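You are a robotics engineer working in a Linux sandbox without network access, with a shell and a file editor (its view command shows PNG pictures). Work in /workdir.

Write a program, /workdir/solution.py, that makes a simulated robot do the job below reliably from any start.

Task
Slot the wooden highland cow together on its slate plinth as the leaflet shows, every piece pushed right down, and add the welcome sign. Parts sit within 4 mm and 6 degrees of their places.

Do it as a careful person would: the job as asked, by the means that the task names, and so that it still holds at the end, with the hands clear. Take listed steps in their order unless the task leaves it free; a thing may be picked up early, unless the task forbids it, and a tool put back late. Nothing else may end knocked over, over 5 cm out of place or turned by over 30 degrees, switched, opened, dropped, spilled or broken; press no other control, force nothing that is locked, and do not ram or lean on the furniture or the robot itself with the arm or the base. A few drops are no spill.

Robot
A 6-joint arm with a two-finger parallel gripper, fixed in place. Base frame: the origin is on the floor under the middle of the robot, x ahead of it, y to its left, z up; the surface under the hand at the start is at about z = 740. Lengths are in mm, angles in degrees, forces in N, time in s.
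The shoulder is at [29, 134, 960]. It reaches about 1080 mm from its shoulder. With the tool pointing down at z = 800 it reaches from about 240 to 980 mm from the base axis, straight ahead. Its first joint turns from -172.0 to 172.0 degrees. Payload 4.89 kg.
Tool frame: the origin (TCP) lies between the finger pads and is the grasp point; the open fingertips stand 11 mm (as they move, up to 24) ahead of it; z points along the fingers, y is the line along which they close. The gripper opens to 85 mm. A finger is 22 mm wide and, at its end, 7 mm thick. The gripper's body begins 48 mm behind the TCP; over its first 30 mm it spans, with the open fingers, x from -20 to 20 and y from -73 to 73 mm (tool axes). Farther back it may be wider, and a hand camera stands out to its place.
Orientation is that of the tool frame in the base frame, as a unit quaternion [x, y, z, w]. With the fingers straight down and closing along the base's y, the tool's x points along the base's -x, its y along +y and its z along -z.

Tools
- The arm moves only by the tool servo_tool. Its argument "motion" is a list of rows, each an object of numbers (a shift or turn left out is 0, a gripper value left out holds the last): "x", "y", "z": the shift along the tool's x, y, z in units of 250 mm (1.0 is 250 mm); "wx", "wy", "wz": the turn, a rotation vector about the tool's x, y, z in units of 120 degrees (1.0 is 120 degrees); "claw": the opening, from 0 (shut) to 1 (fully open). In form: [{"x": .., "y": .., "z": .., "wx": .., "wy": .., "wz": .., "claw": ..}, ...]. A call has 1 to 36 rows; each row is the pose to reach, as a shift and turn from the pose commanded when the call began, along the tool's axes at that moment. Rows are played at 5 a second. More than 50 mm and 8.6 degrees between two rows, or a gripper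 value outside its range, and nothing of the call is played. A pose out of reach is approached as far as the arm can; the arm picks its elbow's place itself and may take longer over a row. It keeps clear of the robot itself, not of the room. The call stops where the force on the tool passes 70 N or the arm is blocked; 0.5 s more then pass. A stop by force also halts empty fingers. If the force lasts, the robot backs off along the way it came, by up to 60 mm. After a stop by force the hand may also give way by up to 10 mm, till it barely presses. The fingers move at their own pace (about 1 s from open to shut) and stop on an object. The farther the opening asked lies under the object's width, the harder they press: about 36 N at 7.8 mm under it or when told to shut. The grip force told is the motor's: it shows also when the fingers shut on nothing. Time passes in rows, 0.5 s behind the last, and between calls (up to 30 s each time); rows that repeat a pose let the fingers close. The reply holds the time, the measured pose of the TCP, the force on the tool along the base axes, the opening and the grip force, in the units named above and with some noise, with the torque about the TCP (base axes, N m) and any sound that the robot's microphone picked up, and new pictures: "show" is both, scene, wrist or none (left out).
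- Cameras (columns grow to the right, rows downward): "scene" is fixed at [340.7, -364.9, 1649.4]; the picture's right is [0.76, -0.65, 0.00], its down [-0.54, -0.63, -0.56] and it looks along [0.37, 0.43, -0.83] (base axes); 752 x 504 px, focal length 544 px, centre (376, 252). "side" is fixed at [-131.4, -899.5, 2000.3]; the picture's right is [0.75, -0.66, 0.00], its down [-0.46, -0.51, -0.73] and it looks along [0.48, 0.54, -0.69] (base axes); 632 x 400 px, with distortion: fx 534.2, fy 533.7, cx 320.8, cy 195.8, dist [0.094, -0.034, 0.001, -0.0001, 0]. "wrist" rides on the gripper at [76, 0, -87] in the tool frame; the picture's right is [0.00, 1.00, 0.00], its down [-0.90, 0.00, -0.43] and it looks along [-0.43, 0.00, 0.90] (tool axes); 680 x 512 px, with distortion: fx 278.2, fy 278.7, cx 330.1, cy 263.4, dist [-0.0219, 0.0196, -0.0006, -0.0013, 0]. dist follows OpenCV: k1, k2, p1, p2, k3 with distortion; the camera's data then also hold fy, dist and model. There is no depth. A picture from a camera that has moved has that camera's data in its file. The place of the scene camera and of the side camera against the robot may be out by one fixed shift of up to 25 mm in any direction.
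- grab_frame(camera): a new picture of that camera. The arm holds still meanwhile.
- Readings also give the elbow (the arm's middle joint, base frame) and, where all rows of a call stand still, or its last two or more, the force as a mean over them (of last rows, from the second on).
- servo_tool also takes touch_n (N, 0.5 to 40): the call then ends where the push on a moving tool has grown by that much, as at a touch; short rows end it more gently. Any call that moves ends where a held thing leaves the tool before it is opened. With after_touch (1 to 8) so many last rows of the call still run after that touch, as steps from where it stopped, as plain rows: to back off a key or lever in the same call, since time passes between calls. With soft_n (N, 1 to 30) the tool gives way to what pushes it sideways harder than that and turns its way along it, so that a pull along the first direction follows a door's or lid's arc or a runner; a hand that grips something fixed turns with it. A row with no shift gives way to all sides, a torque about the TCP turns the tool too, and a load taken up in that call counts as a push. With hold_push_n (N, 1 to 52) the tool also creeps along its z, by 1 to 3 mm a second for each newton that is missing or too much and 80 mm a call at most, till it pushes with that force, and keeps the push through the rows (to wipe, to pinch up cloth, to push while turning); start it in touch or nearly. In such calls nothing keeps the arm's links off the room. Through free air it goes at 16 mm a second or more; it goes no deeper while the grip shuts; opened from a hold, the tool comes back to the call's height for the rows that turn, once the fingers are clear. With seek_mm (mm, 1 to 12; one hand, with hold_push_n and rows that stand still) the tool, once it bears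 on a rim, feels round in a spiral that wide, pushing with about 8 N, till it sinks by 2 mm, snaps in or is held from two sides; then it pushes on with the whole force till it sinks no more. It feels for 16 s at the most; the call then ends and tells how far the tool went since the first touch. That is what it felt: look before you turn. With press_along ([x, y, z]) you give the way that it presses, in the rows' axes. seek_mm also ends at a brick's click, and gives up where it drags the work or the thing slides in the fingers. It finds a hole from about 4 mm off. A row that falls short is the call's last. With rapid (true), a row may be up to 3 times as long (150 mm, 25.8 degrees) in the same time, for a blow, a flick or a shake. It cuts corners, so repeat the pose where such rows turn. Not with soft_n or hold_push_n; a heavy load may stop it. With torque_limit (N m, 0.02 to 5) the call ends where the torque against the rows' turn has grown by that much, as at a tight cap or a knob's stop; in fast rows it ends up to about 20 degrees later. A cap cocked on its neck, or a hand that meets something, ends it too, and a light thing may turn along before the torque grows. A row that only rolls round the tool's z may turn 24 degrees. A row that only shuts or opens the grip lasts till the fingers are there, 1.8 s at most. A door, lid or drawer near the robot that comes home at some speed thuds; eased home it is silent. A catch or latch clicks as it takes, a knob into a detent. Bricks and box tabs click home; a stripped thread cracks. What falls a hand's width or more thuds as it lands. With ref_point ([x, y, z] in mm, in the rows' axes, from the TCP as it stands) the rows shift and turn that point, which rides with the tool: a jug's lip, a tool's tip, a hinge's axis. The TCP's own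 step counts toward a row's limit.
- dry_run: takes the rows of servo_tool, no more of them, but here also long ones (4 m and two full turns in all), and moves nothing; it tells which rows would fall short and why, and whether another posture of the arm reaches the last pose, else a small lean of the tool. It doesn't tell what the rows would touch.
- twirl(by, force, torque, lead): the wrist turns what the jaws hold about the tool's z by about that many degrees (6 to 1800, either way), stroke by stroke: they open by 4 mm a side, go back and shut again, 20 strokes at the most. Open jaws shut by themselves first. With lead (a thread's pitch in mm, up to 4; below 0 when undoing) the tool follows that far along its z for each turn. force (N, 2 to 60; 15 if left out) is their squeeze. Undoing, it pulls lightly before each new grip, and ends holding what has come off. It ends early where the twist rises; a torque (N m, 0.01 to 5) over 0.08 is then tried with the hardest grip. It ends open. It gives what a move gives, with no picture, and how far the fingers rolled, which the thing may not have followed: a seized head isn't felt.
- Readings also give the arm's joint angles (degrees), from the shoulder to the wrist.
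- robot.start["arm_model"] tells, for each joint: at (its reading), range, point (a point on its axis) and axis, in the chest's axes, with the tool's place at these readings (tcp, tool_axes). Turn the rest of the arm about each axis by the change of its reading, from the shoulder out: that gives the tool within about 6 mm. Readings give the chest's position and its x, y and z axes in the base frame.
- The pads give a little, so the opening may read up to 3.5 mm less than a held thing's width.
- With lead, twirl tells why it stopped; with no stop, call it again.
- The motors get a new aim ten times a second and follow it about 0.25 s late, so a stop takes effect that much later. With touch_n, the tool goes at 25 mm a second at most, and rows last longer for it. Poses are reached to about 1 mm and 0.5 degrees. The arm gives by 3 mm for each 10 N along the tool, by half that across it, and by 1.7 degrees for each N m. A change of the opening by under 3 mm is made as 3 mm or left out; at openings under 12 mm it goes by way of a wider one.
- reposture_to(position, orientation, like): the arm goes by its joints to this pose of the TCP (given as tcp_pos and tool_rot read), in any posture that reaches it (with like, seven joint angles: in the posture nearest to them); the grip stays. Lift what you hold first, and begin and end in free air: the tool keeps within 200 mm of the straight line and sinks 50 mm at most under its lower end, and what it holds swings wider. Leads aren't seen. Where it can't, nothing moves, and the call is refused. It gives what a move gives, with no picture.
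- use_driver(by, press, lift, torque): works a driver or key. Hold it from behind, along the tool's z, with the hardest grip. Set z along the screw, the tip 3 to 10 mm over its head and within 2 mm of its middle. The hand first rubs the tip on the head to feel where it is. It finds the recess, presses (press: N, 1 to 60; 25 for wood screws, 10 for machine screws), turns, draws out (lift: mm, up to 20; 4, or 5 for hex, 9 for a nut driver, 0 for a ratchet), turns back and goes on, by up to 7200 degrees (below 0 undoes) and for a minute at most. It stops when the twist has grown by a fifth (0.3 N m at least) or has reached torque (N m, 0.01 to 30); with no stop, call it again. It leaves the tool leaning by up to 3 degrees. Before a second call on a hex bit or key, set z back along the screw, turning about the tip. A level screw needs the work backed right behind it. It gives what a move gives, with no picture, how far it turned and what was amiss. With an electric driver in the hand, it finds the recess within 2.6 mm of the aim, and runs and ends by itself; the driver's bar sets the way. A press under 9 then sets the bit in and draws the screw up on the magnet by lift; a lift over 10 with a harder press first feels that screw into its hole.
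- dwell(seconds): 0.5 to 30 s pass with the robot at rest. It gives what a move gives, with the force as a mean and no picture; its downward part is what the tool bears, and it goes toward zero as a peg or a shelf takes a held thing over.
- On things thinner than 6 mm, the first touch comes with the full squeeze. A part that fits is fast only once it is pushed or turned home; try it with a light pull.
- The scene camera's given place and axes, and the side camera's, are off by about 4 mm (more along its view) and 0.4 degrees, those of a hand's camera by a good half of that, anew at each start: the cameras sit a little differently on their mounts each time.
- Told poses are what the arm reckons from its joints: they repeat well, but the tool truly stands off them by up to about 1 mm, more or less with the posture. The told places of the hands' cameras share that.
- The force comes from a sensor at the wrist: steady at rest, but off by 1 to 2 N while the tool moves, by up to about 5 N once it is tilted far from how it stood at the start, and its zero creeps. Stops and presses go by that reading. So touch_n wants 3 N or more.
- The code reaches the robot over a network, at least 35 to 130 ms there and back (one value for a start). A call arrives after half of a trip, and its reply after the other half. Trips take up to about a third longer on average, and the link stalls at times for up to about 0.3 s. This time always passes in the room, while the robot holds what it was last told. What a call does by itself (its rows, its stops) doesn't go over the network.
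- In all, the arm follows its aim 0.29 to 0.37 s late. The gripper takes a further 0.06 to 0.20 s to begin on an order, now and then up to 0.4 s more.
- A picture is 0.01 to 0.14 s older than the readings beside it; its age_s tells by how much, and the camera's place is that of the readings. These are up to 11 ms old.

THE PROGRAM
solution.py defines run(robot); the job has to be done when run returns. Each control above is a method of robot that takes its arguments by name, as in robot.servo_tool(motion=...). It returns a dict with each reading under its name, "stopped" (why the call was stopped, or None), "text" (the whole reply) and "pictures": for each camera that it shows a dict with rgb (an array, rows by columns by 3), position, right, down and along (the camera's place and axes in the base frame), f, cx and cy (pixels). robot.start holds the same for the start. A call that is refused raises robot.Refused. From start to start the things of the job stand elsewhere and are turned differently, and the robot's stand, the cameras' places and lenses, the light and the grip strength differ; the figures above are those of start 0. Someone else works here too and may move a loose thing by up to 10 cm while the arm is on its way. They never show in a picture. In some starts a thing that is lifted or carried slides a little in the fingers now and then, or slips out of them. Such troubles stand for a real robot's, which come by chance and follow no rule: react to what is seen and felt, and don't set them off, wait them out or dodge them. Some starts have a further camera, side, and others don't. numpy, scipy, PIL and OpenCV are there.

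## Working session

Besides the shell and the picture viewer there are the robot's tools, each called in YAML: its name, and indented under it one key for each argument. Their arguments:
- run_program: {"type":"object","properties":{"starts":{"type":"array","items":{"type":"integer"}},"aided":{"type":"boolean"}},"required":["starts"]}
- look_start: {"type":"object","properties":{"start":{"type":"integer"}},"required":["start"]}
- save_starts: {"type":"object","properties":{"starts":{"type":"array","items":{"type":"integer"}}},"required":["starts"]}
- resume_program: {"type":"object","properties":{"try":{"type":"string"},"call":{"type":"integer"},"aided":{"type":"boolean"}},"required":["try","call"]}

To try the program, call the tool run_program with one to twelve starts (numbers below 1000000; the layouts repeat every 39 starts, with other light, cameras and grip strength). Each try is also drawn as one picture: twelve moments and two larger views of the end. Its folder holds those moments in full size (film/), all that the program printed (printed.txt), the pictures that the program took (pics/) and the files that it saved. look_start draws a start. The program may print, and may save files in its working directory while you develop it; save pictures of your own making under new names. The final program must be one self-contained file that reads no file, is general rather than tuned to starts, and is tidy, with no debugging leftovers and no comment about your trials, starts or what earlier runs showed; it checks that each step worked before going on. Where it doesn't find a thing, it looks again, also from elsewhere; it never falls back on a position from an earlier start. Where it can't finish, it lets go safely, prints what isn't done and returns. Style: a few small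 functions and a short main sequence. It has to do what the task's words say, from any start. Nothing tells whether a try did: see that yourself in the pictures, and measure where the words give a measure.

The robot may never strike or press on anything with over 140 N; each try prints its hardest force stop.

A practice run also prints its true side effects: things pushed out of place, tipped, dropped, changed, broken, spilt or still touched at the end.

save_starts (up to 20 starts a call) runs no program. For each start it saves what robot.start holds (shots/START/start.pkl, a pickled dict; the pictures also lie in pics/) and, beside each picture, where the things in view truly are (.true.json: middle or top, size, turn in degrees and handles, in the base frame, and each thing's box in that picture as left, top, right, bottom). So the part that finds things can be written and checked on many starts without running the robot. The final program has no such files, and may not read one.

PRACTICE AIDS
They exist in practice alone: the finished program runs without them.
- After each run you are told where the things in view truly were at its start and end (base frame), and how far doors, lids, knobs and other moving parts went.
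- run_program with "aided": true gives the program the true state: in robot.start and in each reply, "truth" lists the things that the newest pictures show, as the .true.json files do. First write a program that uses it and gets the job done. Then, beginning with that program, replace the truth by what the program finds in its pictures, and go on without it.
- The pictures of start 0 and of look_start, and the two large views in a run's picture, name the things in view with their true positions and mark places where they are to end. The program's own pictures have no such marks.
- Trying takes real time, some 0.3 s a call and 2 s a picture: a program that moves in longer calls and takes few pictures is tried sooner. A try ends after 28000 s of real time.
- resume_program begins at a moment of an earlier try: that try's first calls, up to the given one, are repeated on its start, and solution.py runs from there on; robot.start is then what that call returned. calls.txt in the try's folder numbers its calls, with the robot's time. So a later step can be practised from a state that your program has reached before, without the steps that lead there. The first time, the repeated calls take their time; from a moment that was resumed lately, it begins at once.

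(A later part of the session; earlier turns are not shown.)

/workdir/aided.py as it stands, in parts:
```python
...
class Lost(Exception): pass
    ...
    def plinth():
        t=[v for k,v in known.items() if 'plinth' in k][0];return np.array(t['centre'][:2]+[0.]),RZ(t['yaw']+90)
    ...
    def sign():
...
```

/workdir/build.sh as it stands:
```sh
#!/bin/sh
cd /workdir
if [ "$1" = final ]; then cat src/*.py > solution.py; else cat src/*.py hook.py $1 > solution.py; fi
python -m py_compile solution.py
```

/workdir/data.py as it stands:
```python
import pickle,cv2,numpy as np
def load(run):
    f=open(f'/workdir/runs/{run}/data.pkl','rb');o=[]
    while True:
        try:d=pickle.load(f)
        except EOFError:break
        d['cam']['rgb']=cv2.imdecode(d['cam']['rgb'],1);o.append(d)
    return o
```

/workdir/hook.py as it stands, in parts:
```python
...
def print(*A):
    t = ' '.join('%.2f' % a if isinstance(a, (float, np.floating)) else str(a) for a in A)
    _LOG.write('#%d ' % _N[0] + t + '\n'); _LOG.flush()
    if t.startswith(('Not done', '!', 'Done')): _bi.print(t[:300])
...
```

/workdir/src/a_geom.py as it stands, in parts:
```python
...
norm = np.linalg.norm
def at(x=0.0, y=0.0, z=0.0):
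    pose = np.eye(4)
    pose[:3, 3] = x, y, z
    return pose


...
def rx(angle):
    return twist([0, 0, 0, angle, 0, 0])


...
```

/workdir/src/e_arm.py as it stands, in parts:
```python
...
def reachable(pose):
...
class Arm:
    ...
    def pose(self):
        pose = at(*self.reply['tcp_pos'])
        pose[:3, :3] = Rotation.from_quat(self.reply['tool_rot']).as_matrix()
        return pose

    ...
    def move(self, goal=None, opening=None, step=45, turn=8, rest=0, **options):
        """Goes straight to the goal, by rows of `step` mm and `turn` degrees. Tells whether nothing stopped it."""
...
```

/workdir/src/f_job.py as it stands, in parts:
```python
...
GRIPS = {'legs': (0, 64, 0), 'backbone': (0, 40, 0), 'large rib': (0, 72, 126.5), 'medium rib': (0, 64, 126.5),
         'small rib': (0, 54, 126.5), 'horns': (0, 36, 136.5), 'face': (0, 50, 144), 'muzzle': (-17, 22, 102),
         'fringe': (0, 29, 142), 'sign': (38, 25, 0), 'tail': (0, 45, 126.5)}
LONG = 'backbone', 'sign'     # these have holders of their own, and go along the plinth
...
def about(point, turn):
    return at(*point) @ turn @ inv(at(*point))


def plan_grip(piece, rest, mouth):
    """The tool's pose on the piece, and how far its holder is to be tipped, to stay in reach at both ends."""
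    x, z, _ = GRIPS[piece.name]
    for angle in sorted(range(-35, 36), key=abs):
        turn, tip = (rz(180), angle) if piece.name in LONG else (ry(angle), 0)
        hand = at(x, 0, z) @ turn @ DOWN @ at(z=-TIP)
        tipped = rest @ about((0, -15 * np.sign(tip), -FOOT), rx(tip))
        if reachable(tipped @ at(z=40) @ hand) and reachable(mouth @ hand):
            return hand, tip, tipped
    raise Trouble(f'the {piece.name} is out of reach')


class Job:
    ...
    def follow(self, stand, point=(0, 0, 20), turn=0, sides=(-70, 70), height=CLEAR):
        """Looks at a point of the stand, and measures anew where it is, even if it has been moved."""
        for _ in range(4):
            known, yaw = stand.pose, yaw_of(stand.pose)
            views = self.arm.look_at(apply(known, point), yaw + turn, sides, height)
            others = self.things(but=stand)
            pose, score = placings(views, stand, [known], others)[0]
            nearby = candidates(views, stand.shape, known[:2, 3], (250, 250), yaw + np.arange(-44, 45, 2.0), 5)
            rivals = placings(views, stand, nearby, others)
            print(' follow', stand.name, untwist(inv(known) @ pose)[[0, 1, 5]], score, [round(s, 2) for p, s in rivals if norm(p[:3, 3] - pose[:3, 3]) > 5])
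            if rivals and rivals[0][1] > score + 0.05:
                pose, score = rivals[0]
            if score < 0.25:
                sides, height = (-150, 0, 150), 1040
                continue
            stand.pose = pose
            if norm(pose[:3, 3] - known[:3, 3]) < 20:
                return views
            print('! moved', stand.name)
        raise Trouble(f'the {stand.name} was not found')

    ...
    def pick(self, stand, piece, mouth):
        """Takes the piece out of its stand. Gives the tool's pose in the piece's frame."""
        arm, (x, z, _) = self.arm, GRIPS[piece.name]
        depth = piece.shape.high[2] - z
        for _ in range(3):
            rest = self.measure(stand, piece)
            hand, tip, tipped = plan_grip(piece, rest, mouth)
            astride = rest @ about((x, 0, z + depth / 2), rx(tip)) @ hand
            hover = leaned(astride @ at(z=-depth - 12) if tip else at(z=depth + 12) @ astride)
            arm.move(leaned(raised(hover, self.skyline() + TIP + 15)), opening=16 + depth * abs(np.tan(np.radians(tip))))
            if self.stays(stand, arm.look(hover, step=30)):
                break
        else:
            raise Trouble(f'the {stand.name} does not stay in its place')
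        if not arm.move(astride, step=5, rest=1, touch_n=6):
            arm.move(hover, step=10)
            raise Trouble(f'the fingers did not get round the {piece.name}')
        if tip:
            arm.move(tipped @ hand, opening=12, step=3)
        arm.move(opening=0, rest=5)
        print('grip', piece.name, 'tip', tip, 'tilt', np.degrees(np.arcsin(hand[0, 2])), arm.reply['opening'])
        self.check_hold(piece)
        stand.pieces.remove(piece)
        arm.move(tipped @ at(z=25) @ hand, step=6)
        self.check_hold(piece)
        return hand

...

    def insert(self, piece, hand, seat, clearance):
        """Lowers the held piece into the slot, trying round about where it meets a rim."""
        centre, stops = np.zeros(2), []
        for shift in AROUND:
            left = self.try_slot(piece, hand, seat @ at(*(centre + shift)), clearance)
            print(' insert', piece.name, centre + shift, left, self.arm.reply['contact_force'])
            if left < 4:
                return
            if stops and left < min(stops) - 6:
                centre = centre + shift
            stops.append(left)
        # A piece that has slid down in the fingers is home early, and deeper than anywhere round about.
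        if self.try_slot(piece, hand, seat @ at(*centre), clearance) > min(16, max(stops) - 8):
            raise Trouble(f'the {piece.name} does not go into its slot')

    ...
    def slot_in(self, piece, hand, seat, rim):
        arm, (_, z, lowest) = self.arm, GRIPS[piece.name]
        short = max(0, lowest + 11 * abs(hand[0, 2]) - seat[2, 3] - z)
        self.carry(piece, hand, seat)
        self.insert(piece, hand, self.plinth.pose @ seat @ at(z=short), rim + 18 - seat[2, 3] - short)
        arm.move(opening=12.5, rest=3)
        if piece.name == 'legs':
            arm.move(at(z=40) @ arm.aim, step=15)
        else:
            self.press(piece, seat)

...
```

resume_program:
  try: "016_start3"
  call: 160
  aided: true

```text
start 3: the program ran to its end; ended at 362 s after 6 calls; force stops 0; side effects: none; picture: runs/017_start3/film.png
truly, at the start (base frame, mm): large rib middle [710.0, 374.0, 794.0], turned -8.0 degrees; pair of legs middle [705.0, 341.0, 790.0], turned -8.0 degrees; cow face middle [700.0, 307.0, 780.0], turned -8.0 degrees; small rib middle [696.0, 273.0, 783.0], turned -8.0 degrees; cow muzzle middle [691.0, 240.0, 767.0], turned -8.0 degrees; medium rib middle [686.0, 206.0, 789.0], turned -8.0 degrees; cow tail middle [695.0, -227.0, 778.0], turned 9.0 degrees; medium rib middle [701.0, -261.0, 789.0], turned 9.0 degrees; pair of horns middle [706.0, -294.0, 783.0], turned 9.0 degrees; pair of legs middle [711.0, -328.0, 790.0], turned 9.0 degrees; small rib middle [716.0, -362.0, 783.0], turned 9.0 degrees; cow fringe middle [721.0, -395.0, 769.0], turned 9.0 degrees; large rib middle [726.0, -429.0, 794.0], turned 9.0 degrees; cow backbone middle [820.0, 375.0, 783.0], turned -81.0 degrees; welcome sign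 middle [862.0, -270.0, 765.0], turned -113.0 degrees; slotted holder middle [711.0, -328.0, 749.0], turned -81.0 degrees
truly, at the end (base frame, mm): large rib middle [790.0, -6.0, 846.0], turned 0.0 degrees; pair of legs middle [790.0, 36.0, 804.0], turned 0.0 degrees; cow face middle [700.0, 308.0, 780.0], turned -8.0 degrees; small rib middle [790.0, 42.0, 850.0], turned 0.0 degrees; cow muzzle middle [691.0, 241.0, 767.0], turned -8.0 degrees; medium rib middle [790.0, 18.0, 848.0], turned 0.0 degrees; cow tail middle [695.0, -227.0, 778.0], turned 9.0 degrees; medium rib middle [790.0, -53.0, 839.0], turned 0.0 degrees; pair of horns middle [706.0, -294.0, 783.0], turned 9.0 degrees; pair of legs middle [790.0, -60.0, 791.0], turned 0.0 degrees; small rib middle [716.0, -362.0, 783.0], turned 9.0 degrees; large rib middle [790.0, -29.0, 843.0], turned 0.0 degrees; cow backbone middle [790.0, 13.0, 849.0], turned -90.0 degrees; welcome sign middle [862.0, -270.0, 765.0], turned -113.0 degrees; slate plinth middle [790.0, 0.0, 750.0], turned -90.0 degrees; leaflet middle [1059.0, 117.0, 873.0], turned -107.0 degrees
! start [790.5, 51.0, 891.0] 6.10 [0.2, 0.4, 0.3] [('small rib', [790.0, 50.0, 850.0], 0), ('cow backb', [790.0, 21.0, 838.0], 0)]
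! open [790.5, 51.0, 891.2] 12.50 [0.3, 0.2, 0.9] [('small rib', [790.0, 53.0, 843.0], 2), ('cow backb', [790.0, 23.0, 838.0], 0)]
! up [790.2, 50.7, 897.3] 12.50 [0.0, -0.6, -1.7] [('small rib', [790.0, 53.0, 849.0], 3), ('cow backb', [790.0, 23.0, 844.0], 0)]
! up [790.2, 51.3, 906.4] 12.50 [0.4, -0.2, -1.8] [('small rib', [790.0, 54.0, 858.0], 3), ('cow backb', [790.0, 24.0, 852.0], 1)]
! up [790.2, 51.3, 915.2] 12.80 [0.3, 0.3, -0.1] [('small rib', [790.0, 42.0, 850.0], 7), ('cow backb', [790.0, 13.0, 849.0], 7)]
! up [790.3, 51.5, 922.8] 12.80 [0.2, 0.0, 0.0] [('small rib', [790.0, 42.0, 850.0], 7), ('cow backb', [790.0, 13.0, 849.0], 7)]
```

```bash
cd /workdir && python - <<'E'
s=open('src/f_job.py').read()
s=s.replace("'small rib': (0, 54, 126.5)","'small rib': (-17, 52, 114)").replace("'fringe': (0, 29, 142)","'fringe': (0, 29, 143)")
s=s.replace("""        arm.move(opening=12.5, rest=3)
""","""        # Between two ribs there is just room for a finger, if it keeps a little to the outer one.
        outward = 1.2 * np.sign(seat[1, 3] + 10) * (rim > 100)
        arm.move(at(*outward * self.plinth.pose[:3, 1]) @ arm.aim, opening=12.3, rest=3)
""")
s=s.replace("[round(s, 2) for p, s in rivals if norm(p[:3, 3] - pose[:3, 3]) > 5]","max([s for p, s in rivals if norm(p[:3, 3] - pose[:3, 3]) > 5] + [0.])")
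s=s.replace("if left < 4:","if left < 6:")
open('src/f_job.py','w').write(s)
E
./build.sh
cat > res.py <<'E'
import sys,re,numpy as np
for d in sys.argv[1:]:
    L=open(d+'/log.txt').read().split('\n');print('==',d,L[0][:110])
    for l in L:
        w=l.split()
        if len(w)<2: continue
        f=[float(x) for x in re.findall(r'-?\d+\.\d*',l)]
        odd=w[1] in('!','stop','Not','sign') and not (w[1]=='stop' and w[2]=='slot_sign')
        if w[1]=='insert': odd=abs(f[2])>1.5 or f[0] or f[1] or max(map(abs,f[3:]))>3
        if w[1]=='press': odd=f[0]>0.6 or f[0]<-2.5
        if w[1]=='seat': odd=max(map(abs,f[:3]))>2.2 or f[3]<0.33
        if w[1]=='stays': odd=max(map(abs,f[:2]))>1.6 or f[3]<0.33
        if w[1]=='follow': odd=max(map(abs,f[:2]))>3 or f[3]<0.36 or f[3]-f[4]<0.05
        if w[1]=='measure': odd=abs(f[0])>1.3 or abs(f[1])>1 or max(f[2:])<0.28
        if w[1]=='grip': odd=' tip 0 ' not in l or abs(f[0])>12
        if odd: print('  ',' '.join(w)[:130])
E
```

```text
(no output)
```

run_program:
  starts: [32,3,21,10]
  aided: true

```text
start 32: the program ran to its end; ended at 633 s after 308 calls; force stops 0; side effects: none; picture: runs/018_start32/film.png
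truly, at the start (base frame, mm): large rib middle [838.0, 344.0, 794.0], turned -26.0 degrees; pair of legs middle [823.0, 313.0, 790.0], turned -26.0 degrees; cow face middle [808.0, 283.0, 780.0], turned -26.0 degrees; small rib middle [793.0, 252.0, 783.0], turned -26.0 degrees; cow muzzle middle [778.0, 222.0, 767.0], turned -26.0 degrees; medium rib middle [763.0, 191.0, 789.0], turned -26.0 degrees; cow tail middle [763.0, -274.0, 778.0], turned -1.0 degrees; medium rib middle [762.0, -308.0, 789.0], turned -1.0 degrees; pair of horns middle [762.0, -342.0, 783.0], turned -1.0 degrees; pair of legs middle [761.0, -376.0, 790.0], turned -1.0 degrees; small rib middle [760.0, -410.0, 783.0], turned -1.0 degrees; cow fringe middle [759.0, -444.0, 769.0], turned -1.0 degrees; large rib middle [758.0, -478.0, 794.0], turned -1.0 degrees; cow backbone middle [988.0, 312.0, 783.0], turned -98.0 degrees; welcome sign middle [996.0, -357.0, 765.0], turned -93.0 degrees; slotted holder middle [801.0, 267.0, 749.0], turned -116.0 degrees
truly, at the end (base frame, mm): large rib middle [890.0, -48.0, 837.0], turned 0.0 degrees; pair of legs middle [890.0, -12.0, 790.0], turned 0.0 degrees; cow face middle [889.0, 44.0, 854.0], turned 0.0 degrees; small rib middle [889.0, 0.0, 835.0], turned 0.0 degrees; cow muzzle middle [889.0, 85.0, 831.0], turned 0.0 degrees; medium rib middle [890.0, -24.0, 836.0], turned 0.0 degrees; cow tail middle [763.0, -275.0, 778.0], turned -1.0 degrees; medium rib middle [890.0, -96.0, 836.0], turned 0.0 degrees; pair of horns middle [889.0, 23.0, 871.0], turned 0.0 degrees; pair of legs middle [890.0, -108.0, 790.0], turned 0.0 degrees; small rib middle [890.0, -120.0, 835.0], turned 0.0 degrees; cow fringe middle [889.0, 64.0, 869.0], turned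 0.0 degrees; large rib middle [890.0, -72.0, 837.0], turned 0.0 degrees; cow backbone middle [890.0, -30.0, 837.0], turned -90.0 degrees; welcome sign middle [996.0, -357.0, 765.0], turned -93.0 degrees; grooved holder middle [996.0, -357.0, 749.0], turned -93.0 degrees
! the fingers did not get round the sign [ 975.3 -395.1  816.4]
! the fingers did not get round the sign [ 975.5 -394.2  817. ]
! the fingers did not get round the sign [ 975.3 -394.4  816.7]
Not done, as the sign is lost: sign, tail

start 3: the program ran to its end; ended at 665 s after 319 calls; force stops 0; side effects: none; picture: runs/018_start3/film.png
truly, at the start (base frame, mm): large rib middle [710.0, 374.0, 794.0], turned -8.0 degrees; pair of legs middle [705.0, 341.0, 790.0], turned -8.0 degrees; cow face middle [700.0, 307.0, 780.0], turned -8.0 degrees; small rib middle [696.0, 273.0, 783.0], turned -8.0 degrees; cow muzzle middle [691.0, 240.0, 767.0], turned -8.0 degrees; medium rib middle [686.0, 206.0, 789.0], turned -8.0 degrees; cow tail middle [695.0, -227.0, 778.0], turned 9.0 degrees; medium rib middle [701.0, -261.0, 789.0], turned 9.0 degrees; pair of horns middle [706.0, -294.0, 783.0], turned 9.0 degrees; pair of legs middle [711.0, -328.0, 790.0], turned 9.0 degrees; small rib middle [716.0, -362.0, 783.0], turned 9.0 degrees; cow fringe middle [721.0, -395.0, 769.0], turned 9.0 degrees; large rib middle [726.0, -429.0, 794.0], turned 9.0 degrees; cow backbone middle [820.0, 375.0, 783.0], turned -81.0 degrees; welcome sign middle [862.0, -270.0, 765.0], turned -113.0 degrees; slotted holder middle [711.0, -328.0, 749.0], turned -81.0 degrees
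truly, at the end (base frame, mm): large rib middle [790.0, 2.0, 837.0], turned 0.0 degrees; pair of legs middle [790.0, 38.0, 790.0], turned 0.0 degrees; cow face middle [790.0, 94.0, 854.0], turned 0.0 degrees; small rib middle [790.0, 50.0, 835.0], turned 0.0 degrees; cow muzzle middle [790.0, 136.0, 831.0], turned 0.0 degrees; medium rib middle [790.0, 26.0, 836.0], turned 0.0 degrees; cow tail middle [790.0, -94.0, 838.0], turned 0.0 degrees; medium rib middle [790.0, -46.0, 836.0], turned 0.0 degrees; pair of horns middle [790.0, 73.0, 871.0], turned 0.0 degrees; pair of legs middle [790.0, -58.0, 790.0], turned 0.0 degrees; small rib middle [790.0, -70.0, 835.0], turned 0.0 degrees; cow fringe middle [789.0, 115.0, 869.0], turned 0.0 degrees; large rib middle [790.0, -22.0, 837.0], turned 0.0 degrees; cow backbone middle [790.0, 21.0, 837.0], turned -90.0 degrees; welcome sign middle [734.0, 0.0, 765.0], turned -90.0 degrees; slate plinth middle [790.0, 0.0, 750.0], turned -90.0 degrees
Done

start 21: the program ran to its end; ended at 190 s after 86 calls; force stops 0; side effects: none; picture: runs/018_start21/film.png
truly, at the start (base frame, mm): large rib middle [790.0, 350.0, 794.0], turned 7.0 degrees; pair of legs middle [794.0, 316.0, 790.0], turned 7.0 degrees; cow face middle [798.0, 282.0, 780.0], turned 7.0 degrees; small rib middle [803.0, 249.0, 783.0], turned 7.0 degrees; cow muzzle middle [807.0, 215.0, 767.0], turned 7.0 degrees; medium rib middle [811.0, 181.0, 789.0], turned 7.0 degrees; cow tail middle [860.0, -218.0, 778.0], turned -7.0 degrees; medium rib middle [855.0, -252.0, 789.0], turned -7.0 degrees; pair of horns middle [851.0, -286.0, 783.0], turned -7.0 degrees; pair of legs middle [847.0, -319.0, 790.0], turned -7.0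 degrees; small rib middle [842.0, -353.0, 783.0], turned -7.0 degrees; cow fringe middle [838.0, -387.0, 769.0], turned -7.0 degrees; large rib middle [834.0, -420.0, 794.0], turned -7.0 degrees; cow backbone middle [1050.0, 315.0, 783.0], turned -59.0 degrees; welcome sign middle [1015.0, -270.0, 765.0], turned -90.0 degrees
truly, at the end (base frame, mm): large rib middle [790.0, 350.0, 794.0], turned 7.0 degrees; pair of legs middle [940.0, 38.0, 790.0], turned 0.0 degrees; cow face middle [798.0, 282.0, 780.0], turned 7.0 degrees; small rib middle [803.0, 249.0, 783.0], turned 7.0 degrees; cow muzzle middle [807.0, 215.0, 767.0], turned 7.0 degrees; medium rib middle [811.0, 181.0, 789.0], turned 7.0 degrees; cow tail middle [860.0, -218.0, 778.0], turned -7.0 degrees; medium rib middle [855.0, -252.0, 789.0], turned -7.0 degrees; pair of horns middle [851.0, -286.0, 783.0], turned -7.0 degrees; pair of legs middle [940.0, -58.0, 790.0], turned 0.0 degrees; small rib middle [842.0, -353.0, 783.0], turned -7.0 degrees; cow fringe middle [838.0, -387.0, 769.0], turned -7.0 degrees; large rib middle [834.0, -420.0, 794.0], turned -7.0 degrees; cow backbone middle [1050.0, 315.0, 783.0], turned -59.0 degrees; welcome sign middle [1015.0, -270.0, 765.0], turned -90.0 degrees; grooved holder middle [1068.0, 284.0, 749.0], turned -59.0 degrees
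! the fingers did not get round the backbone [1043.8  277.2  851.5]
! the fingers did not get round the backbone [1043.7  276.7  850.8]
! the fingers did not get round the backbone [1043.8  276.7  851.1]
Not done, as the backbone is lost: backbone, large rib, large rib, medium rib, medium rib, small rib, small rib, horns, face, muzzle, fringe, sign, tail

start 10: the program ran to its end; ended at 264 s after 130 calls; force stops 0; side effects: none; picture: runs/018_start10/film.png
truly, at the start (base frame, mm): large rib middle [880.0, 401.0, 794.0], turned 11.0 degrees; pair of legs middle [886.0, 368.0, 790.0], turned 11.0 degrees; cow face middle [893.0, 334.0, 780.0], turned 11.0 degrees; small rib middle [899.0, 301.0, 783.0], turned 11.0 degrees; cow muzzle middle [906.0, 268.0, 767.0], turned 11.0 degrees; medium rib middle [912.0, 234.0, 789.0], turned 11.0 degrees; cow tail middle [822.0, -148.0, 778.0], turned 26.0 degrees; medium rib middle [837.0, -178.0, 789.0], turned 26.0 degrees; pair of horns middle [852.0, -209.0, 783.0], turned 26.0 degrees; pair of legs middle [866.0, -240.0, 790.0], turned 26.0 degrees; small rib middle [881.0, -270.0, 783.0], turned 26.0 degrees; cow fringe middle [896.0, -301.0, 769.0], turned 26.0 degrees; large rib middle [911.0, -331.0, 794.0], turned 26.0 degrees; cow backbone middle [1008.0, 325.0, 783.0], turned -84.0 degrees; welcome sign middle [1029.0, -195.0, 765.0], turned -96.0 degrees
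truly, at the end (base frame, mm): large rib middle [880.0, 401.0, 794.0], turned 11.0 degrees; pair of legs middle [940.0, 88.0, 790.0], turned 0.0 degrees; cow face middle [893.0, 334.0, 780.0], turned 11.0 degrees; small rib middle [899.0, 301.0, 783.0], turned 11.0 degrees; cow muzzle middle [906.0, 268.0, 767.0], turned 11.0 degrees; medium rib middle [912.0, 234.0, 789.0], turned 11.0 degrees; cow tail middle [822.0, -148.0, 778.0], turned 26.0 degrees; medium rib middle [837.0, -178.0, 789.0], turned 26.0 degrees; pair of horns middle [852.0, -209.0, 783.0], turned 26.0 degrees; pair of legs middle [940.0, -8.0, 790.0], turned 0.0 degrees; small rib middle [881.0, -270.0, 783.0], turned 26.0 degrees; cow fringe middle [896.0, -301.0, 769.0], turned 26.0 degrees; large rib middle [911.0, -331.0, 794.0], turned 26.0 degrees; cow backbone middle [1008.0, 325.0, 783.0], turned -84.0 degrees; welcome sign middle [1029.0, -195.0, 765.0], turned -96.0 degrees; slotted holder middle [896.0, 318.0, 749.0], turned -79.0 degrees
! the fingers did not get round the backbone [994.2 291.6 854.5]
! the fingers did not get round the backbone [994.6 290.7 854.9]
! the fingers did not get round the backbone [994.6 291.6 854.3]
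Not done, as the backbone is lost: backbone, large rib, large rib, medium rib, medium rib, small rib, small rib, horns, face, muzzle, fringe, sign, tail
```

```bash
cd /workdir && python res.py runs/018_start{32,3,21,10}
```

```text
== runs/018_start32 #12 plinth [887.86 -51.45] 0.41 mount [ 0.28 -2.49 -4.29 -0.35 -0.02 -0.01]
   #57 grip backbone tip -11 tilt -0.00 6.00
   #211 seat horns [ 0.19 -0.18 2.49] 0.56
   #276 stop pick [982.7, -394.7, 798.7] 20.80 [0.1, -1.3, -0.6] OUT OF REACH
   #277 ! the fingers did not get round the sign [ 975.3 -395.1 816.4]
   #288 stop pick [982.4, -394.5, 798.3] 20.80 [0.0, -1.1, -0.4] OUT OF REACH
   #289 ! the fingers did not get round the sign [ 975.5 -394.2 817. ]
   #300 stop pick [982.1, -395.1, 798.3] 20.80 [0.1, -0.8, -0.4] OUT OF REACH
   #301 ! the fingers did not get round the sign [ 975.3 -394.4 816.7]
   #307 Not done, as the sign is lost: sign, tail
== runs/018_start3 #11 plinth [790.41   1.08] 0.10 mount [ 0.6   1.02  0.64 -0.47  0.07  0.04]
   #209 seat horns [-0.35 -0.01 2.54] 0.56
   #281 sign slid -0.37 True
   #284 sign touch [-57.2 0.14 19.04] [0.6, 0.8, 0.1]
   #285 sign wedge [-58.33 -0.42 16.36] [2.6, 1.8, 1.4]
   #293 sign press 0.02 True
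   #298 seat sign [-0.04 -0.9 2.26] 0.57
== runs/018_start21 #11 plinth [940.45   0.31] 0.14 mount [-0.25 -1.17 -4.23 -0.09  0.06 -0.08]
   #54 stop pick [1050.4, 280.8, 834.1] 32.00 [2.5, 0.3, -0.8] OUT OF REACH
   #55 ! the fingers did not get round the backbone [1043.8 277.2 851.5]
   #66 stop pick [1050.2, 280.1, 834.3] 32.00 [2.6, 0.2, 0.0] OUT OF REACH
   #67 ! the fingers did not get round the backbone [1043.7 276.7 850.8]
   #78 stop pick [1049.7, 280.9, 834.7] 32.00 [2.7, -0.1, -0.4] OUT OF REACH
   #79 ! the fingers did not get round the backbone [1043.8 276.7 851.1]
   #85 Not done, as the backbone is lost: backbone, large rib, large rib, medium rib, medium rib, small rib, small rib, horns, face, 
== runs/018_start10 #12 plinth [939.16  48.45] -0.34 mount [-0.32 -1.16  2.59 -0.05 -0.    0.24]
   #15 follow rack [ 0.41 0.51 -0.03] 0.41 0.37
   #29 stop lower [938.8, 86.2, 847.2] 6.00 [-0.6, 0.3, 0.5] stopped in row 10: the force on the tool changed by as much as was ask
   #30 insert legs [0. 0.] 12.40 [-2.9, 0.6, 7.1]
   #33 insert legs [0. 1.5] 0.70 [-0.2, -0.9, 0.5]
   #49 stop lower [938.8, -9.4, 860.4] 6.00 [-0.6, 0.0, 0.1] stopped in row 5: the force on the tool changed by as much as was aske
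   #51 stop lower [938.5, -9.3, 849.2] 6.00 [-0.1, -0.1, 1.0] stopped in row 6: the force on the tool changed by as much as was aske
   #52 insert legs [0. 0.] 14.80 [-1.8, 0.9, 7.1]
   #55 stop lower [938.7, -8.2, 848.9] 6.00 [-0.3, -0.2, 1.0] stopped in row 9: the force on the tool changed by as much as was aske
   #56 insert legs [0. 1.5] 14.70 [-1.3, 0.0, 7.6]
   #59 stop lower [938.8, -11.3, 863.1] 6.00 [0.2, 0.6, 0.5] stopped in row 4: the force on the tool changed by as much as was aske
   #60 insert legs [ 0. -1.5] 28.80 [-2.3, 0.7, 8.2]
   #63 stop lower [941.8, -9.6, 862.9] 6.00 [-0.3, 0.1, 0.7] stopped in row 4: the force on the tool changed by as much as was aske
   #64 insert legs [3.5 0. ] 28.60 [-2.5, 0.5, 6.8]
   #67 stop lower [935.0, -9.6, 862.5] 6.00 [-0.3, 0.1, 0.9] stopped in row 4: the force on the tool changed by as much as was aske
   #68 insert legs [-3.5 0. ] 28.20 [-0.2, 0.3, 7.4]
   #71 stop lower [938.7, -5.9, 863.1] 6.00 [0.1, 0.2, 1.0] stopped in row 4: the force on the tool changed by as much as was aske
   #72 insert legs [0. 3.5] 28.80 [-2.3, 0.1, 7.4]
   #75 stop lower [938.5, -13.2, 863.0] 6.00 [-0.3, 0.4, 1.0] stopped in row 4: the force on the tool changed by as much as was aske
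   #76 insert legs [ 0. -3.5] 28.70 [-3.5, -0.5, 7.6]
   #79 stop lower [945.5, -9.0, 862.6] 6.00 [-0.9, 0.2, 0.7] stopped in row 4: the force on the tool changed by as much as was aske
   #80 insert legs [7. 0.] 28.30 [-3.0, 0.2, 7.2]
   #83 stop lower [931.6, -9.1, 862.6] 6.00 [-0.1, -0.2, 0.8] stopped in row 4: the force on the tool changed by as much as was aske
   #84 insert legs [-7. 0.] 28.40 [-0.4, 0.2, 7.0]
   #87 stop lower [939.0, -9.6, 848.8] 6.00 [-0.3, 0.2, 1.0] stopped in row 9: the force on the tool changed by as much as was aske
   #98 stop pick [1004.7, 292.2, 818.9] 25.90 [-0.2, -0.4, 0.2] OUT OF REACH
   #99 ! the fingers did not get round the backbone [994.2 291.6 854.5]
   #110 stop pick [1003.9, 292.9, 818.9] 25.90 [0.3, -0.3, 0.1] OUT OF REACH
   #111 ! the fingers did not get round the backbone [994.6 290.7 854.9]
   #122 stop pick [1003.6, 292.2, 821.7] 25.90 [0.0, -0.2, -0.2] OUT OF REACH
   #123 ! the fingers did not get round the backbone [994.6 291.6 854.3]
   #129 Not done, as the backbone is lost: backbone, large rib, large rib, medium rib, medium rib, small rib, small rib, horns, face,
```

```bash
cd /workdir && python - <<'E'
s=open('src/f_job.py').read()
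s=s.replace('''    x, z, _ = GRIPS[piece.name]
    for angle in sorted(range(-35, 36), key=abs):''','''    x, z, _ = GRIPS[piece.name]
    for angle in sorted(range(-42, 43), key=abs):''')
s=s.replace('''        if reachable(tipped @ at(z=40) @ hand) and reachable(mouth @ hand):
            return hand, tip, tipped
''','''        astride = rest @ about((x, 0, (z + piece.shape.high[2]) / 2), rx(tip)) @ hand
        if all(map(reachable, (astride, tipped @ at(z=40) @ hand, mouth @ hand))):
            return hand, tip, astride, tipped
''')
s=s.replace('''            hand, tip, tipped = plan_grip(piece, rest, mouth)
            astride = rest @ about((x, 0, z + depth / 2), rx(tip)) @ hand
''','''            hand, tip, astride, tipped = plan_grip(piece, rest, mouth)
''')
s=s.replace("'muzzle': (-17, 22, 102)","'muzzle': (-17, 25, 102)").replace("'fringe': (0, 29, 143)","'fringe': (0, 30, 143)")
s=s.replace("def insert(self, piece, hand, seat, clearance):","def insert(self, piece, hand, seat, clearance, slack):").replace("if left < 6:","if left < slack:")
s=s.replace("rim + 18 - seat[2, 3] - short)","rim + 18 - seat[2, 3] - short, max(2.5, 7 - short))")
open('src/f_job.py','w').write(s)
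E
./build.sh
```

```text
(no output)
```

run_program:
  starts: [21,10,38,0,32]
  aided: true

```text
start 21: the program ran to its end; ended at 654 s after 332 calls; force stops 0; side effects: none; picture: runs/019_start21/film.png
truly, at the start (base frame, mm): large rib middle [790.0, 350.0, 794.0], turned 7.0 degrees; pair of legs middle [794.0, 316.0, 790.0], turned 7.0 degrees; cow face middle [798.0, 282.0, 780.0], turned 7.0 degrees; small rib middle [803.0, 249.0, 783.0], turned 7.0 degrees; cow muzzle middle [807.0, 215.0, 767.0], turned 7.0 degrees; medium rib middle [811.0, 181.0, 789.0], turned 7.0 degrees; cow tail middle [860.0, -218.0, 778.0], turned -7.0 degrees; medium rib middle [855.0, -252.0, 789.0], turned -7.0 degrees; pair of horns middle [851.0, -286.0, 783.0], turned -7.0 degrees; pair of legs middle [847.0, -319.0, 790.0], turned -7.0 degrees; small rib middle [842.0, -353.0, 783.0], turned -7.0 degrees; cow fringe middle [838.0, -387.0, 769.0], turned -7.0 degrees; large rib middle [834.0, -420.0, 794.0], turned -7.0 degrees; cow backbone middle [1050.0, 315.0, 783.0], turned -59.0 degrees; welcome sign middle [1015.0, -270.0, 765.0], turned -90.0 degrees
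truly, at the end (base frame, mm): large rib middle [940.0, 2.0, 837.0], turned 0.0 degrees; pair of legs middle [940.0, 38.0, 790.0], turned 0.0 degrees; cow face middle [940.0, 94.0, 854.0], turned 0.0 degrees; small rib middle [940.0, 50.0, 835.0], turned -1.0 degrees; cow muzzle middle [940.0, 136.0, 831.0], turned 0.0 degrees; medium rib middle [940.0, 26.0, 836.0], turned 1.0 degrees; cow tail middle [860.0, -218.0, 778.0], turned -7.0 degrees; medium rib middle [940.0, -46.0, 836.0], turned 0.0 degrees; pair of horns middle [940.0, 73.0, 871.0], turned 0.0 degrees; pair of legs middle [940.0, -58.0, 790.0], turned 0.0 degrees; small rib middle [941.0, -70.0, 835.0], turned 0.0 degrees; cow fringe middle [940.0, 115.0, 869.0], turned 0.0 degrees; large rib middle [940.0, -22.0, 837.0], turned 0.0 degrees; cow backbone middle [940.0, 20.0, 837.0], turned -90.0 degrees; welcome sign middle [884.0, -1.0, 765.0], turned -90.0 degrees; grooved holder middle [1013.0, -272.0, 749.0], turned -89.0 degrees
! the sign is not in its slot [822.1 -38.3 947.5]
! the sign is not in the hand [ 991.3 -310.7  795.8]
! the sign is not in the hand [ 991.8 -311.3  795.2]
Not done, as the sign is lost: sign, tail

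start 10: the program ran to its end; ended at 224 s after 100 calls; force stops 0; side effects: none; picture: runs/019_start10/film.png
truly, at the start (base frame, mm): large rib middle [880.0, 401.0, 794.0], turned 11.0 degrees; pair of legs middle [886.0, 368.0, 790.0], turned 11.0 degrees; cow face middle [893.0, 334.0, 780.0], turned 11.0 degrees; small rib middle [899.0, 301.0, 783.0], turned 11.0 degrees; cow muzzle middle [906.0, 268.0, 767.0], turned 11.0 degrees; medium rib middle [912.0, 234.0, 789.0], turned 11.0 degrees; cow tail middle [822.0, -148.0, 778.0], turned 26.0 degrees; medium rib middle [837.0, -178.0, 789.0], turned 26.0 degrees; pair of horns middle [852.0, -209.0, 783.0], turned 26.0 degrees; pair of legs middle [866.0, -240.0, 790.0], turned 26.0 degrees; small rib middle [881.0, -270.0, 783.0], turned 26.0 degrees; cow fringe middle [896.0, -301.0, 769.0], turned 26.0 degrees; large rib middle [911.0, -331.0, 794.0], turned 26.0 degrees; cow backbone middle [1008.0, 325.0, 783.0], turned -84.0 degrees; welcome sign middle [1029.0, -195.0, 765.0], turned -96.0 degrees
truly, at the end (base frame, mm): large rib middle [880.0, 401.0, 794.0], turned 11.0 degrees; pair of legs middle [940.0, 88.0, 790.0], turned 0.0 degrees; cow face middle [880.0, 330.0, 778.0], turned 19.0 degrees; small rib middle [899.0, 301.0, 783.0], turned 11.0 degrees; cow muzzle middle [906.0, 268.0, 767.0], turned 11.0 degrees; medium rib middle [894.0, 231.0, 789.0], turned 11.0 degrees; cow tail middle [822.0, -148.0, 778.0], turned 26.0 degrees; medium rib middle [837.0, -178.0, 789.0], turned 26.0 degrees; pair of horns middle [852.0, -209.0, 783.0], turned 26.0 degrees; pair of legs middle [940.0, -8.0, 791.0], turned 0.0 degrees; small rib middle [881.0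, -270.0, 783.0], turned 26.0 degrees; cow fringe middle [896.0, -301.0, 769.0], turned 26.0 degrees; large rib middle [911.0, -331.0, 794.0], turned 26.0 degrees; cow backbone middle [969.0, 300.0, 762.0], turned -84.0 degrees; welcome sign middle [1029.0, -195.0, 765.0], turned -96.0 degrees; slotted holder middle [896.0, 318.0, 749.0], turned -79.0 degrees
! the backbone is not in the hand [974.4 289.4 921.3]
! the backbone's holder was not found [1007.9  239.1 1077.4]
! the backbone's holder was not found [1007.2  237.9 1076.9]
Not done, as the backbone is lost: backbone, large rib, large rib, medium rib, medium rib, small rib, small rib, horns, face, muzzle, fringe, sign, tail

start 38: the program ran to its end; ended at 719 s after 358 calls; force stops 0; side effects: none; picture: runs/019_start38/film.png
truly, at the start (base frame, mm): large rib middle [926.0, 299.0, 794.0], turned -35.0 degrees; pair of legs middle [907.0, 271.0, 790.0], turned -35.0 degrees; cow face middle [887.0, 243.0, 780.0], turned -35.0 degrees; small rib middle [868.0, 215.0, 783.0], turned -35.0 degrees; cow muzzle middle [848.0, 187.0, 767.0], turned -35.0 degrees; medium rib middle [829.0, 159.0, 789.0], turned -35.0 degrees; cow tail middle [912.0, -222.0, 778.0], turned -12.0 degrees; medium rib middle [905.0, -255.0, 789.0], turned -12.0 degrees; pair of horns middle [898.0, -288.0, 783.0], turned -12.0 degrees; pair of legs middle [891.0, -322.0, 790.0], turned -12.0 degrees; small rib middle [885.0, -355.0, 783.0], turned -12.0 degrees; cow fringe middle [878.0, -388.0, 769.0], turned -12.0 degrees; large rib middle [871.0, -422.0, 794.0], turned -12.0 degrees; cow backbone middle [1018.0, 238.0, 783.0], turned -84.0 degrees; welcome sign middle [1036.0, -354.0, 765.0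], turned -109.0 degrees
truly, at the end (base frame, mm): large rib middle [940.0, -48.0, 837.0], turned 0.0 degrees; pair of legs middle [940.0, -12.0, 790.0], turned 0.0 degrees; cow face middle [940.0, 44.0, 854.0], turned 0.0 degrees; small rib middle [940.0, 0.0, 835.0], turned 0.0 degrees; cow muzzle middle [940.0, 86.0, 831.0], turned 0.0 degrees; medium rib middle [940.0, -24.0, 836.0], turned 0.0 degrees; cow tail middle [940.0, -144.0, 838.0], turned 0.0 degrees; medium rib middle [940.0, -96.0, 836.0], turned -1.0 degrees; pair of horns middle [940.0, 23.0, 871.0], turned 0.0 degrees; pair of legs middle [940.0, -108.0, 790.0], turned 0.0 degrees; small rib middle [939.0, -120.0, 835.0], turned 0.0 degrees; cow fringe middle [940.0, 65.0, 869.0], turned 0.0 degrees; large rib middle [940.0, -72.0, 837.0], turned -1.0 degrees; cow backbone middle [940.0, -30.0, 837.0], turned -90.0 degrees; welcome sign middle [884.0, -50.0, 765.0], turned -90.0 degrees; slate plinth middle [940.0, -50.0, 750.0], turned -90.0 degrees
Done

start 0: the program ran to its end; ended at 701 s after 340 calls; force stops 0; side effects: none; picture: runs/019_start0/film.png
truly, at the start (base frame, mm): large rib middle [746.0, 380.0, 794.0], turned -33.0 degrees; pair of legs middle [727.0, 352.0, 790.0], turned -33.0 degrees; cow face middle [709.0, 323.0, 780.0], turned -33.0 degrees; small rib middle [691.0, 295.0, 783.0], turned -33.0 degrees; cow muzzle middle [672.0, 266.0, 767.0], turned -33.0 degrees; medium rib middle [654.0, 238.0, 789.0], turned -33.0 degrees; cow tail middle [756.0, -181.0, 778.0], turned -9.0 degrees; medium rib middle [750.0, -214.0, 789.0], turned -9.0 degrees; pair of horns middle [745.0, -248.0, 783.0], turned -9.0 degrees; pair of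 legs middle [739.0, -281.0, 790.0], turned -9.0 degrees; small rib middle [734.0, -315.0, 783.0], turned -9.0 degrees; cow fringe middle [728.0, -349.0, 769.0], turned -9.0 degrees; large rib middle [723.0, -382.0, 794.0], turned -9.0 degrees; cow backbone middle [874.0, 357.0, 783.0], turned -95.0 degrees; welcome sign middle [865.0, -286.0, 765.0], turned -104.0 degrees; slotted holder middle [700.0, 309.0, 749.0], turned -123.0 degrees
truly, at the end (base frame, mm): large rib middle [790.0, 2.0, 837.0], turned 0.0 degrees; pair of legs middle [790.0, 38.0, 790.0], turned 0.0 degrees; cow face middle [790.0, 94.0, 854.0], turned 0.0 degrees; small rib middle [790.0, 50.0, 835.0], turned 0.0 degrees; cow muzzle middle [790.0, 136.0, 831.0], turned 0.0 degrees; medium rib middle [789.0, -46.0, 836.0], turned 0.0 degrees; cow tail middle [756.0, -183.0, 778.0], turned -9.0 degrees; medium rib middle [790.0, 26.0, 836.0], turned 0.0 degrees; pair of horns middle [790.0, 73.0, 871.0], turned 0.0 degrees; pair of legs middle [790.0, -58.0, 790.0], turned 0.0 degrees; small rib middle [790.0, -70.0, 835.0], turned 0.0 degrees; cow fringe middle [790.0, 115.0, 869.0], turned 0.0 degrees; large rib middle [790.0, -22.0, 837.0], turned 0.0 degrees; cow backbone middle [790.0, 20.0, 837.0], turned -90.0 degrees; welcome sign middle [734.0, 0.0, 765.0], turned -90.0 degrees; grooved holder middle [865.0, -286.0, 749.0], turned -104.0 degrees
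! the legs is not in the hand [ 739.5 -282.6  946.4]
! the sign is not in its slot [671.8 -38.4 948.8]
! the sign is not in the hand [ 858.9 -325.2  795.1]
! the sign is not in the hand [ 859.7 -325.4  795.1]
Not done, as the sign is lost: sign, tail

start 32: the program ran to its end; ended at 671 s after 331 calls; force stops 0; side effects: none; picture: runs/019_start32/film.png
truly, at the start (base frame, mm): large rib middle [838.0, 344.0, 794.0], turned -26.0 degrees; pair of legs middle [823.0, 313.0, 790.0], turned -26.0 degrees; cow face middle [808.0, 283.0, 780.0], turned -26.0 degrees; small rib middle [793.0, 252.0, 783.0], turned -26.0 degrees; cow muzzle middle [778.0, 222.0, 767.0], turned -26.0 degrees; medium rib middle [763.0, 191.0, 789.0], turned -26.0 degrees; cow tail middle [763.0, -274.0, 778.0], turned -1.0 degrees; medium rib middle [762.0, -308.0, 789.0], turned -1.0 degrees; pair of horns middle [762.0, -342.0, 783.0], turned -1.0 degrees; pair of legs middle [761.0, -376.0, 790.0], turned -1.0 degrees; small rib middle [760.0, -410.0, 783.0], turned -1.0 degrees; cow fringe middle [759.0, -444.0, 769.0], turned -1.0 degrees; large rib middle [758.0, -478.0, 794.0], turned -1.0 degrees; cow backbone middle [988.0, 312.0, 783.0], turned -98.0 degrees; welcome sign middle [996.0, -357.0, 765.0], turned -93.0 degrees; slotted holder middle [801.0, 267.0, 749.0], turned -116.0 degrees
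truly, at the end (base frame, mm): large rib middle [890.0, -48.0, 837.0], turned 0.0 degrees; pair of legs middle [890.0, -12.0, 790.0], turned 0.0 degrees; cow face middle [889.0, 44.0, 854.0], turned 0.0 degrees; small rib middle [889.0, 0.0, 835.0], turned 0.0 degrees; cow muzzle middle [889.0, 86.0, 831.0], turned 0.0 degrees; medium rib middle [889.0, -24.0, 836.0], turned 0.0 degrees; cow tail middle [763.0, -275.0, 778.0], turned -1.0 degrees; medium rib middle [890.0, -96.0, 836.0], turned 0.0 degrees; pair of horns middle [889.0, 23.0, 871.0], turned 0.0 degrees; pair of legs middle [890.0, -108.0, 790.0], turned 0.0 degrees; small rib middle [890.0, -120.0, 835.0], turned 1.0 degrees; cow fringe middle [889.0, 65.0, 869.0], turned 0.0 degrees; large rib middle [890.0, -72.0, 837.0], turned 0.0 degrees; cow backbone middle [890.0, -30.0, 837.0], turned -90.0 degrees; welcome sign middle [834.0, -50.0, 765.0], turned -90.0 degrees; grooved holder middle [988.0, -359.0, 749.0], turned -91.0 degrees
! the sign is not in its slot [770.  -90.5 948.3]
! the sign is not in the hand [ 962.6 -396.9  795.2]
! the sign is not in the hand [ 962.1 -397.8  795.6]
Not done, as the sign is lost: sign, tail
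```

```bash
cd /workdir && python res.py runs/019_start{21,10,38,0,32} | grep -v "stop lower"
```

```text
== runs/019_start21 #11 plinth [940.46   0.3 ] 0.22 mount [-0.33 -1.2  -4.2  -0.1   0.07 -0.11]
   #57 stop pick [1043.3, 275.5, 805.5] 11.70 [3.8, 0.2, -1.2] stopped in row 8: the held thing left the tool; the commanded pose is
   #58 grip backbone tip -40 tilt -0.00 5.90
   #279 grip sign tip 24 tilt -0.00 6.20
   #285 sign slid 2.53 True
   #288 sign touch [-57.42 -0.13 19.12] [1.3, 0.2, 0.3]
   #289 sign wedge [-58.05 -0.5 19.18] [1.8, 1.1, 5.0]
   #297 sign press -0.48 False
   #299 ! the sign is not in its slot [822.1 -38.3 947.5]
   #307 measure sign [0.61 6.04] [0.45 0.42 0.47 0.36 0.44]
   #312 grip sign tip 17 tilt -0.00 0.00
   #312 ! the sign is not in the hand [ 991.3 -310.7 795.8]
   #320 measure sign [0.1 6. ] [0.44 0.4 0.45 0.35 0.45]
   #325 grip sign tip 17 tilt -0.00 0.00
   #325 ! the sign is not in the hand [ 991.8 -311.3 795.2]
   #331 Not done, as the sign is lost: sign, tail
== runs/019_start10 #12 plinth [939.15  48.38] -0.42 mount [-0.03 -1.79  2.41 -0.23 -0.07  0.31]
   #15 follow rack [0.38 0.33 0.06] 0.42 0.38
   #57 grip backbone tip -22 tilt -0.00 6.00
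   #59 stop rise [974.4, 289.4, 921.3] 0.00 [0.4, 0.1, -0.1] stopped in row 2: the held thing left the tool; the commanded pose is
   #59 ! the backbone is not in the hand [974.4 289.4 921.3]
   #67 follow backbone's holder [ 1.41 -0.66 0.23] 0.13 0.15
   #71 follow backbone's holder [ 2.71 -1.57 0.1 ] 0.12 0.18
   #74 follow backbone's holder [ 1.72 -1.31 0.41] 0.12 0.18
   #77 follow backbone's holder [ 2.19 -1.59 0.05] 0.12 0.18
   #77 ! the backbone's holder was not found [1007.9 239.1 1077.4]
   #84 follow backbone's holder [ 0.87 -0.25 0.17] 0.12 0.15
   #88 follow backbone's holder [ 0.97 -1.24 0.19] 0.12 0.18
   #91 follow backbone's holder [ 1.57 -1.43 0. ] 0.12 0.18
   #94 follow backbone's holder [ 0.24 -1.4 0.2 ] 0.12 0.18
   #94 ! the backbone's holder was not found [1007.2 237.9 1076.9]
   #99 Not done, as the backbone is lost: backbone, large rib, large rib, medium rib, medium rib, small rib, small rib, horns, face, 
== runs/019_start38 #11 plinth [940.21 -51.1 ] -0.11 mount [-1.4   2.87  0.66  0.09  0.14  0.01]
   #17 follow rack [-0.51 0.75 -0.06] 0.41 0.36
   #56 grip backbone tip -19 tilt -0.00 6.00
   #142 insert medium rib [0. 0.] 5.56 [0.0, 0.0, 7.4]
   #146 insert medium rib [0. 1.5] 5.46 [0.1, 0.3, 7.3]
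   #150 insert medium rib [ 0. -1.5] 5.46 [-0.8, 0.7, 7.2]
   #154 insert medium rib [3.5 0. ] 54.66 [0.2, 0.5, 7.5]
   #158 insert medium rib [-3.5 0. ] 54.36 [-0.2, 0.5, 7.2]
   #162 insert medium rib [0. 3.5] 5.46 [-0.3, 0.7, 7.4]
   #166 insert medium rib [ 0. -3.5] 28.56 [-0.6, 0.4, 7.8]
   #170 insert medium rib [7. 0.] 54.66 [0.0, 0.7, 7.1]
   #174 insert medium rib [-7. 0.] 58.56 [-0.5, 0.3, 7.0]
   #247 seat horns [-0.25 -0.37 3.26] 0.62
   #314 grip sign tip 34 tilt -0.00 8.50
   #320 sign slid 4.11 True
   #323 sign touch [-57.23 0.28 15.85] [0.0, -0.1, 0.8]
   #324 sign wedge [-58.02 0.48 15.84] [2.7, 0.0, 0.1]
   #332 sign press 0.12 True
== runs/019_start0 #11 plinth [789.61  -0.95] -0.13 mount [-0.88 -0.13  0.06 -0.04  0.12  0.06]
   #33 seat legs [-0.31 -3.54 0.08] 0.44
   #41 stop rise [739.5, -282.6, 946.4] 0.00 [-0.2, 0.4, 0.0] stopped in row 2: the held thing left the tool; the commanded pose is
   #41 ! the legs is not in the hand [ 739.5 -282.6 946.4]
   #49 measure legs [-6.18 5.31] [0.4 0.4 0.12 0.18 0.15]
   #295 sign slid 4.87 True
   #298 sign touch [-57.01 0.04 17.87] [0.5, 0.4, -0.3]
   #299 sign wedge [-58.12 0.75 17.29] [1.2, 0.0, 2.7]
   #307 sign press -0.28 False
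   #309 ! the sign is not in its slot [671.8 -38.4 948.8]
   #317 measure sign [ 0.97 -4.67] [0.42 0.36 0.43 0.31 0.41]
   #321 ! the sign is not in the hand [ 858.9 -325.2 795.1]
   #329 measure sign [ 0.02 -4.76] [0.41 0.36 0.42 0.31 0.37]
   #333 ! the sign is not in the hand [ 859.7 -325.4 795.1]
   #339 Not done, as the sign is lost: sign, tail
== runs/019_start32 #12 plinth [887.65 -51.38] 0.38 mount [-0.23 -2.32 -4.11 -0.32  0.08  0.04]
   #57 grip backbone tip -15 tilt -0.00 6.00
   #211 seat horns [ 0.39 -0.35 2.7 ] 0.56
   #278 grip sign tip 27 tilt -0.00 6.80
   #284 sign slid 3.39 True
   #287 sign touch [-56.98 0.29 19.69] [0.1, -0.2, -0.1]
   #288 sign wedge [-58.1 0.3 19.41] [1.9, 0.5, 4.5]
   #296 sign press -0.88 False
   #298 ! the sign is not in its slot [770. -90.5 948.3]
   #306 follow sign's holder [ 2.33 -7.51 1.41] 0.54 0.38
   #306 measure sign [0.28 5.17] [0.58 0.52 0.6 0.44 0.58]
   #311 grip sign tip 19 tilt -0.00 0.00
   #311 ! the sign is not in the hand [ 962.6 -396.9 795.2]
   #319 measure sign [0.86 5.36] [0.58 0.52 0.57 0.44 0.56]
   #324 grip sign tip 19 tilt -0.00 0.00
   #324 ! the sign is not in the hand [ 962.1 -397.8 795.6]
   #330 Not done, as the sign is lost: sign, tail
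```

```bash
cd /workdir && python - <<'E'
from dev import *
D=data.load('019_start10')
S=[d for d in D if 59<d['call']<66]
cv2.imwrite('v/a.png',np.hstack([S[k]['cam']['rgb'][...,::-1] for k in (1,3)]))
print([(t['name'],t['centre'],t['yaw'],t['tilt'],t['foot_top_z']) for t in S[1]['truth'] if t['centre'][1]>200])
E
```

```text
[('large rib', [880.0, 401.0, 794.0], 11.0, 0, [746.0, 843.0]), ('cow face', [880.0, 330.0, 778.0], 19.0, 58, [721.0, 836.0]), ('small rib', [899.0, 301.0, 783.0], 11.0, 0, [746.0, 820.0]), ('cow muzzle', [906.0, 268.0, 767.0], 11.0, 0, [746.0, 789.0]), ('medium rib', [894.0, 231.0, 789.0], 11.0, 0, [746.0, 832.0]), ('cow backbone', [969.0, 300.0, 762.0], -84.0, 90, [757.0, 766.0]), ('grooved holder', [1004.0, 289.0, 749.0], -84.0, 0, [740.0, 758.0])]
```

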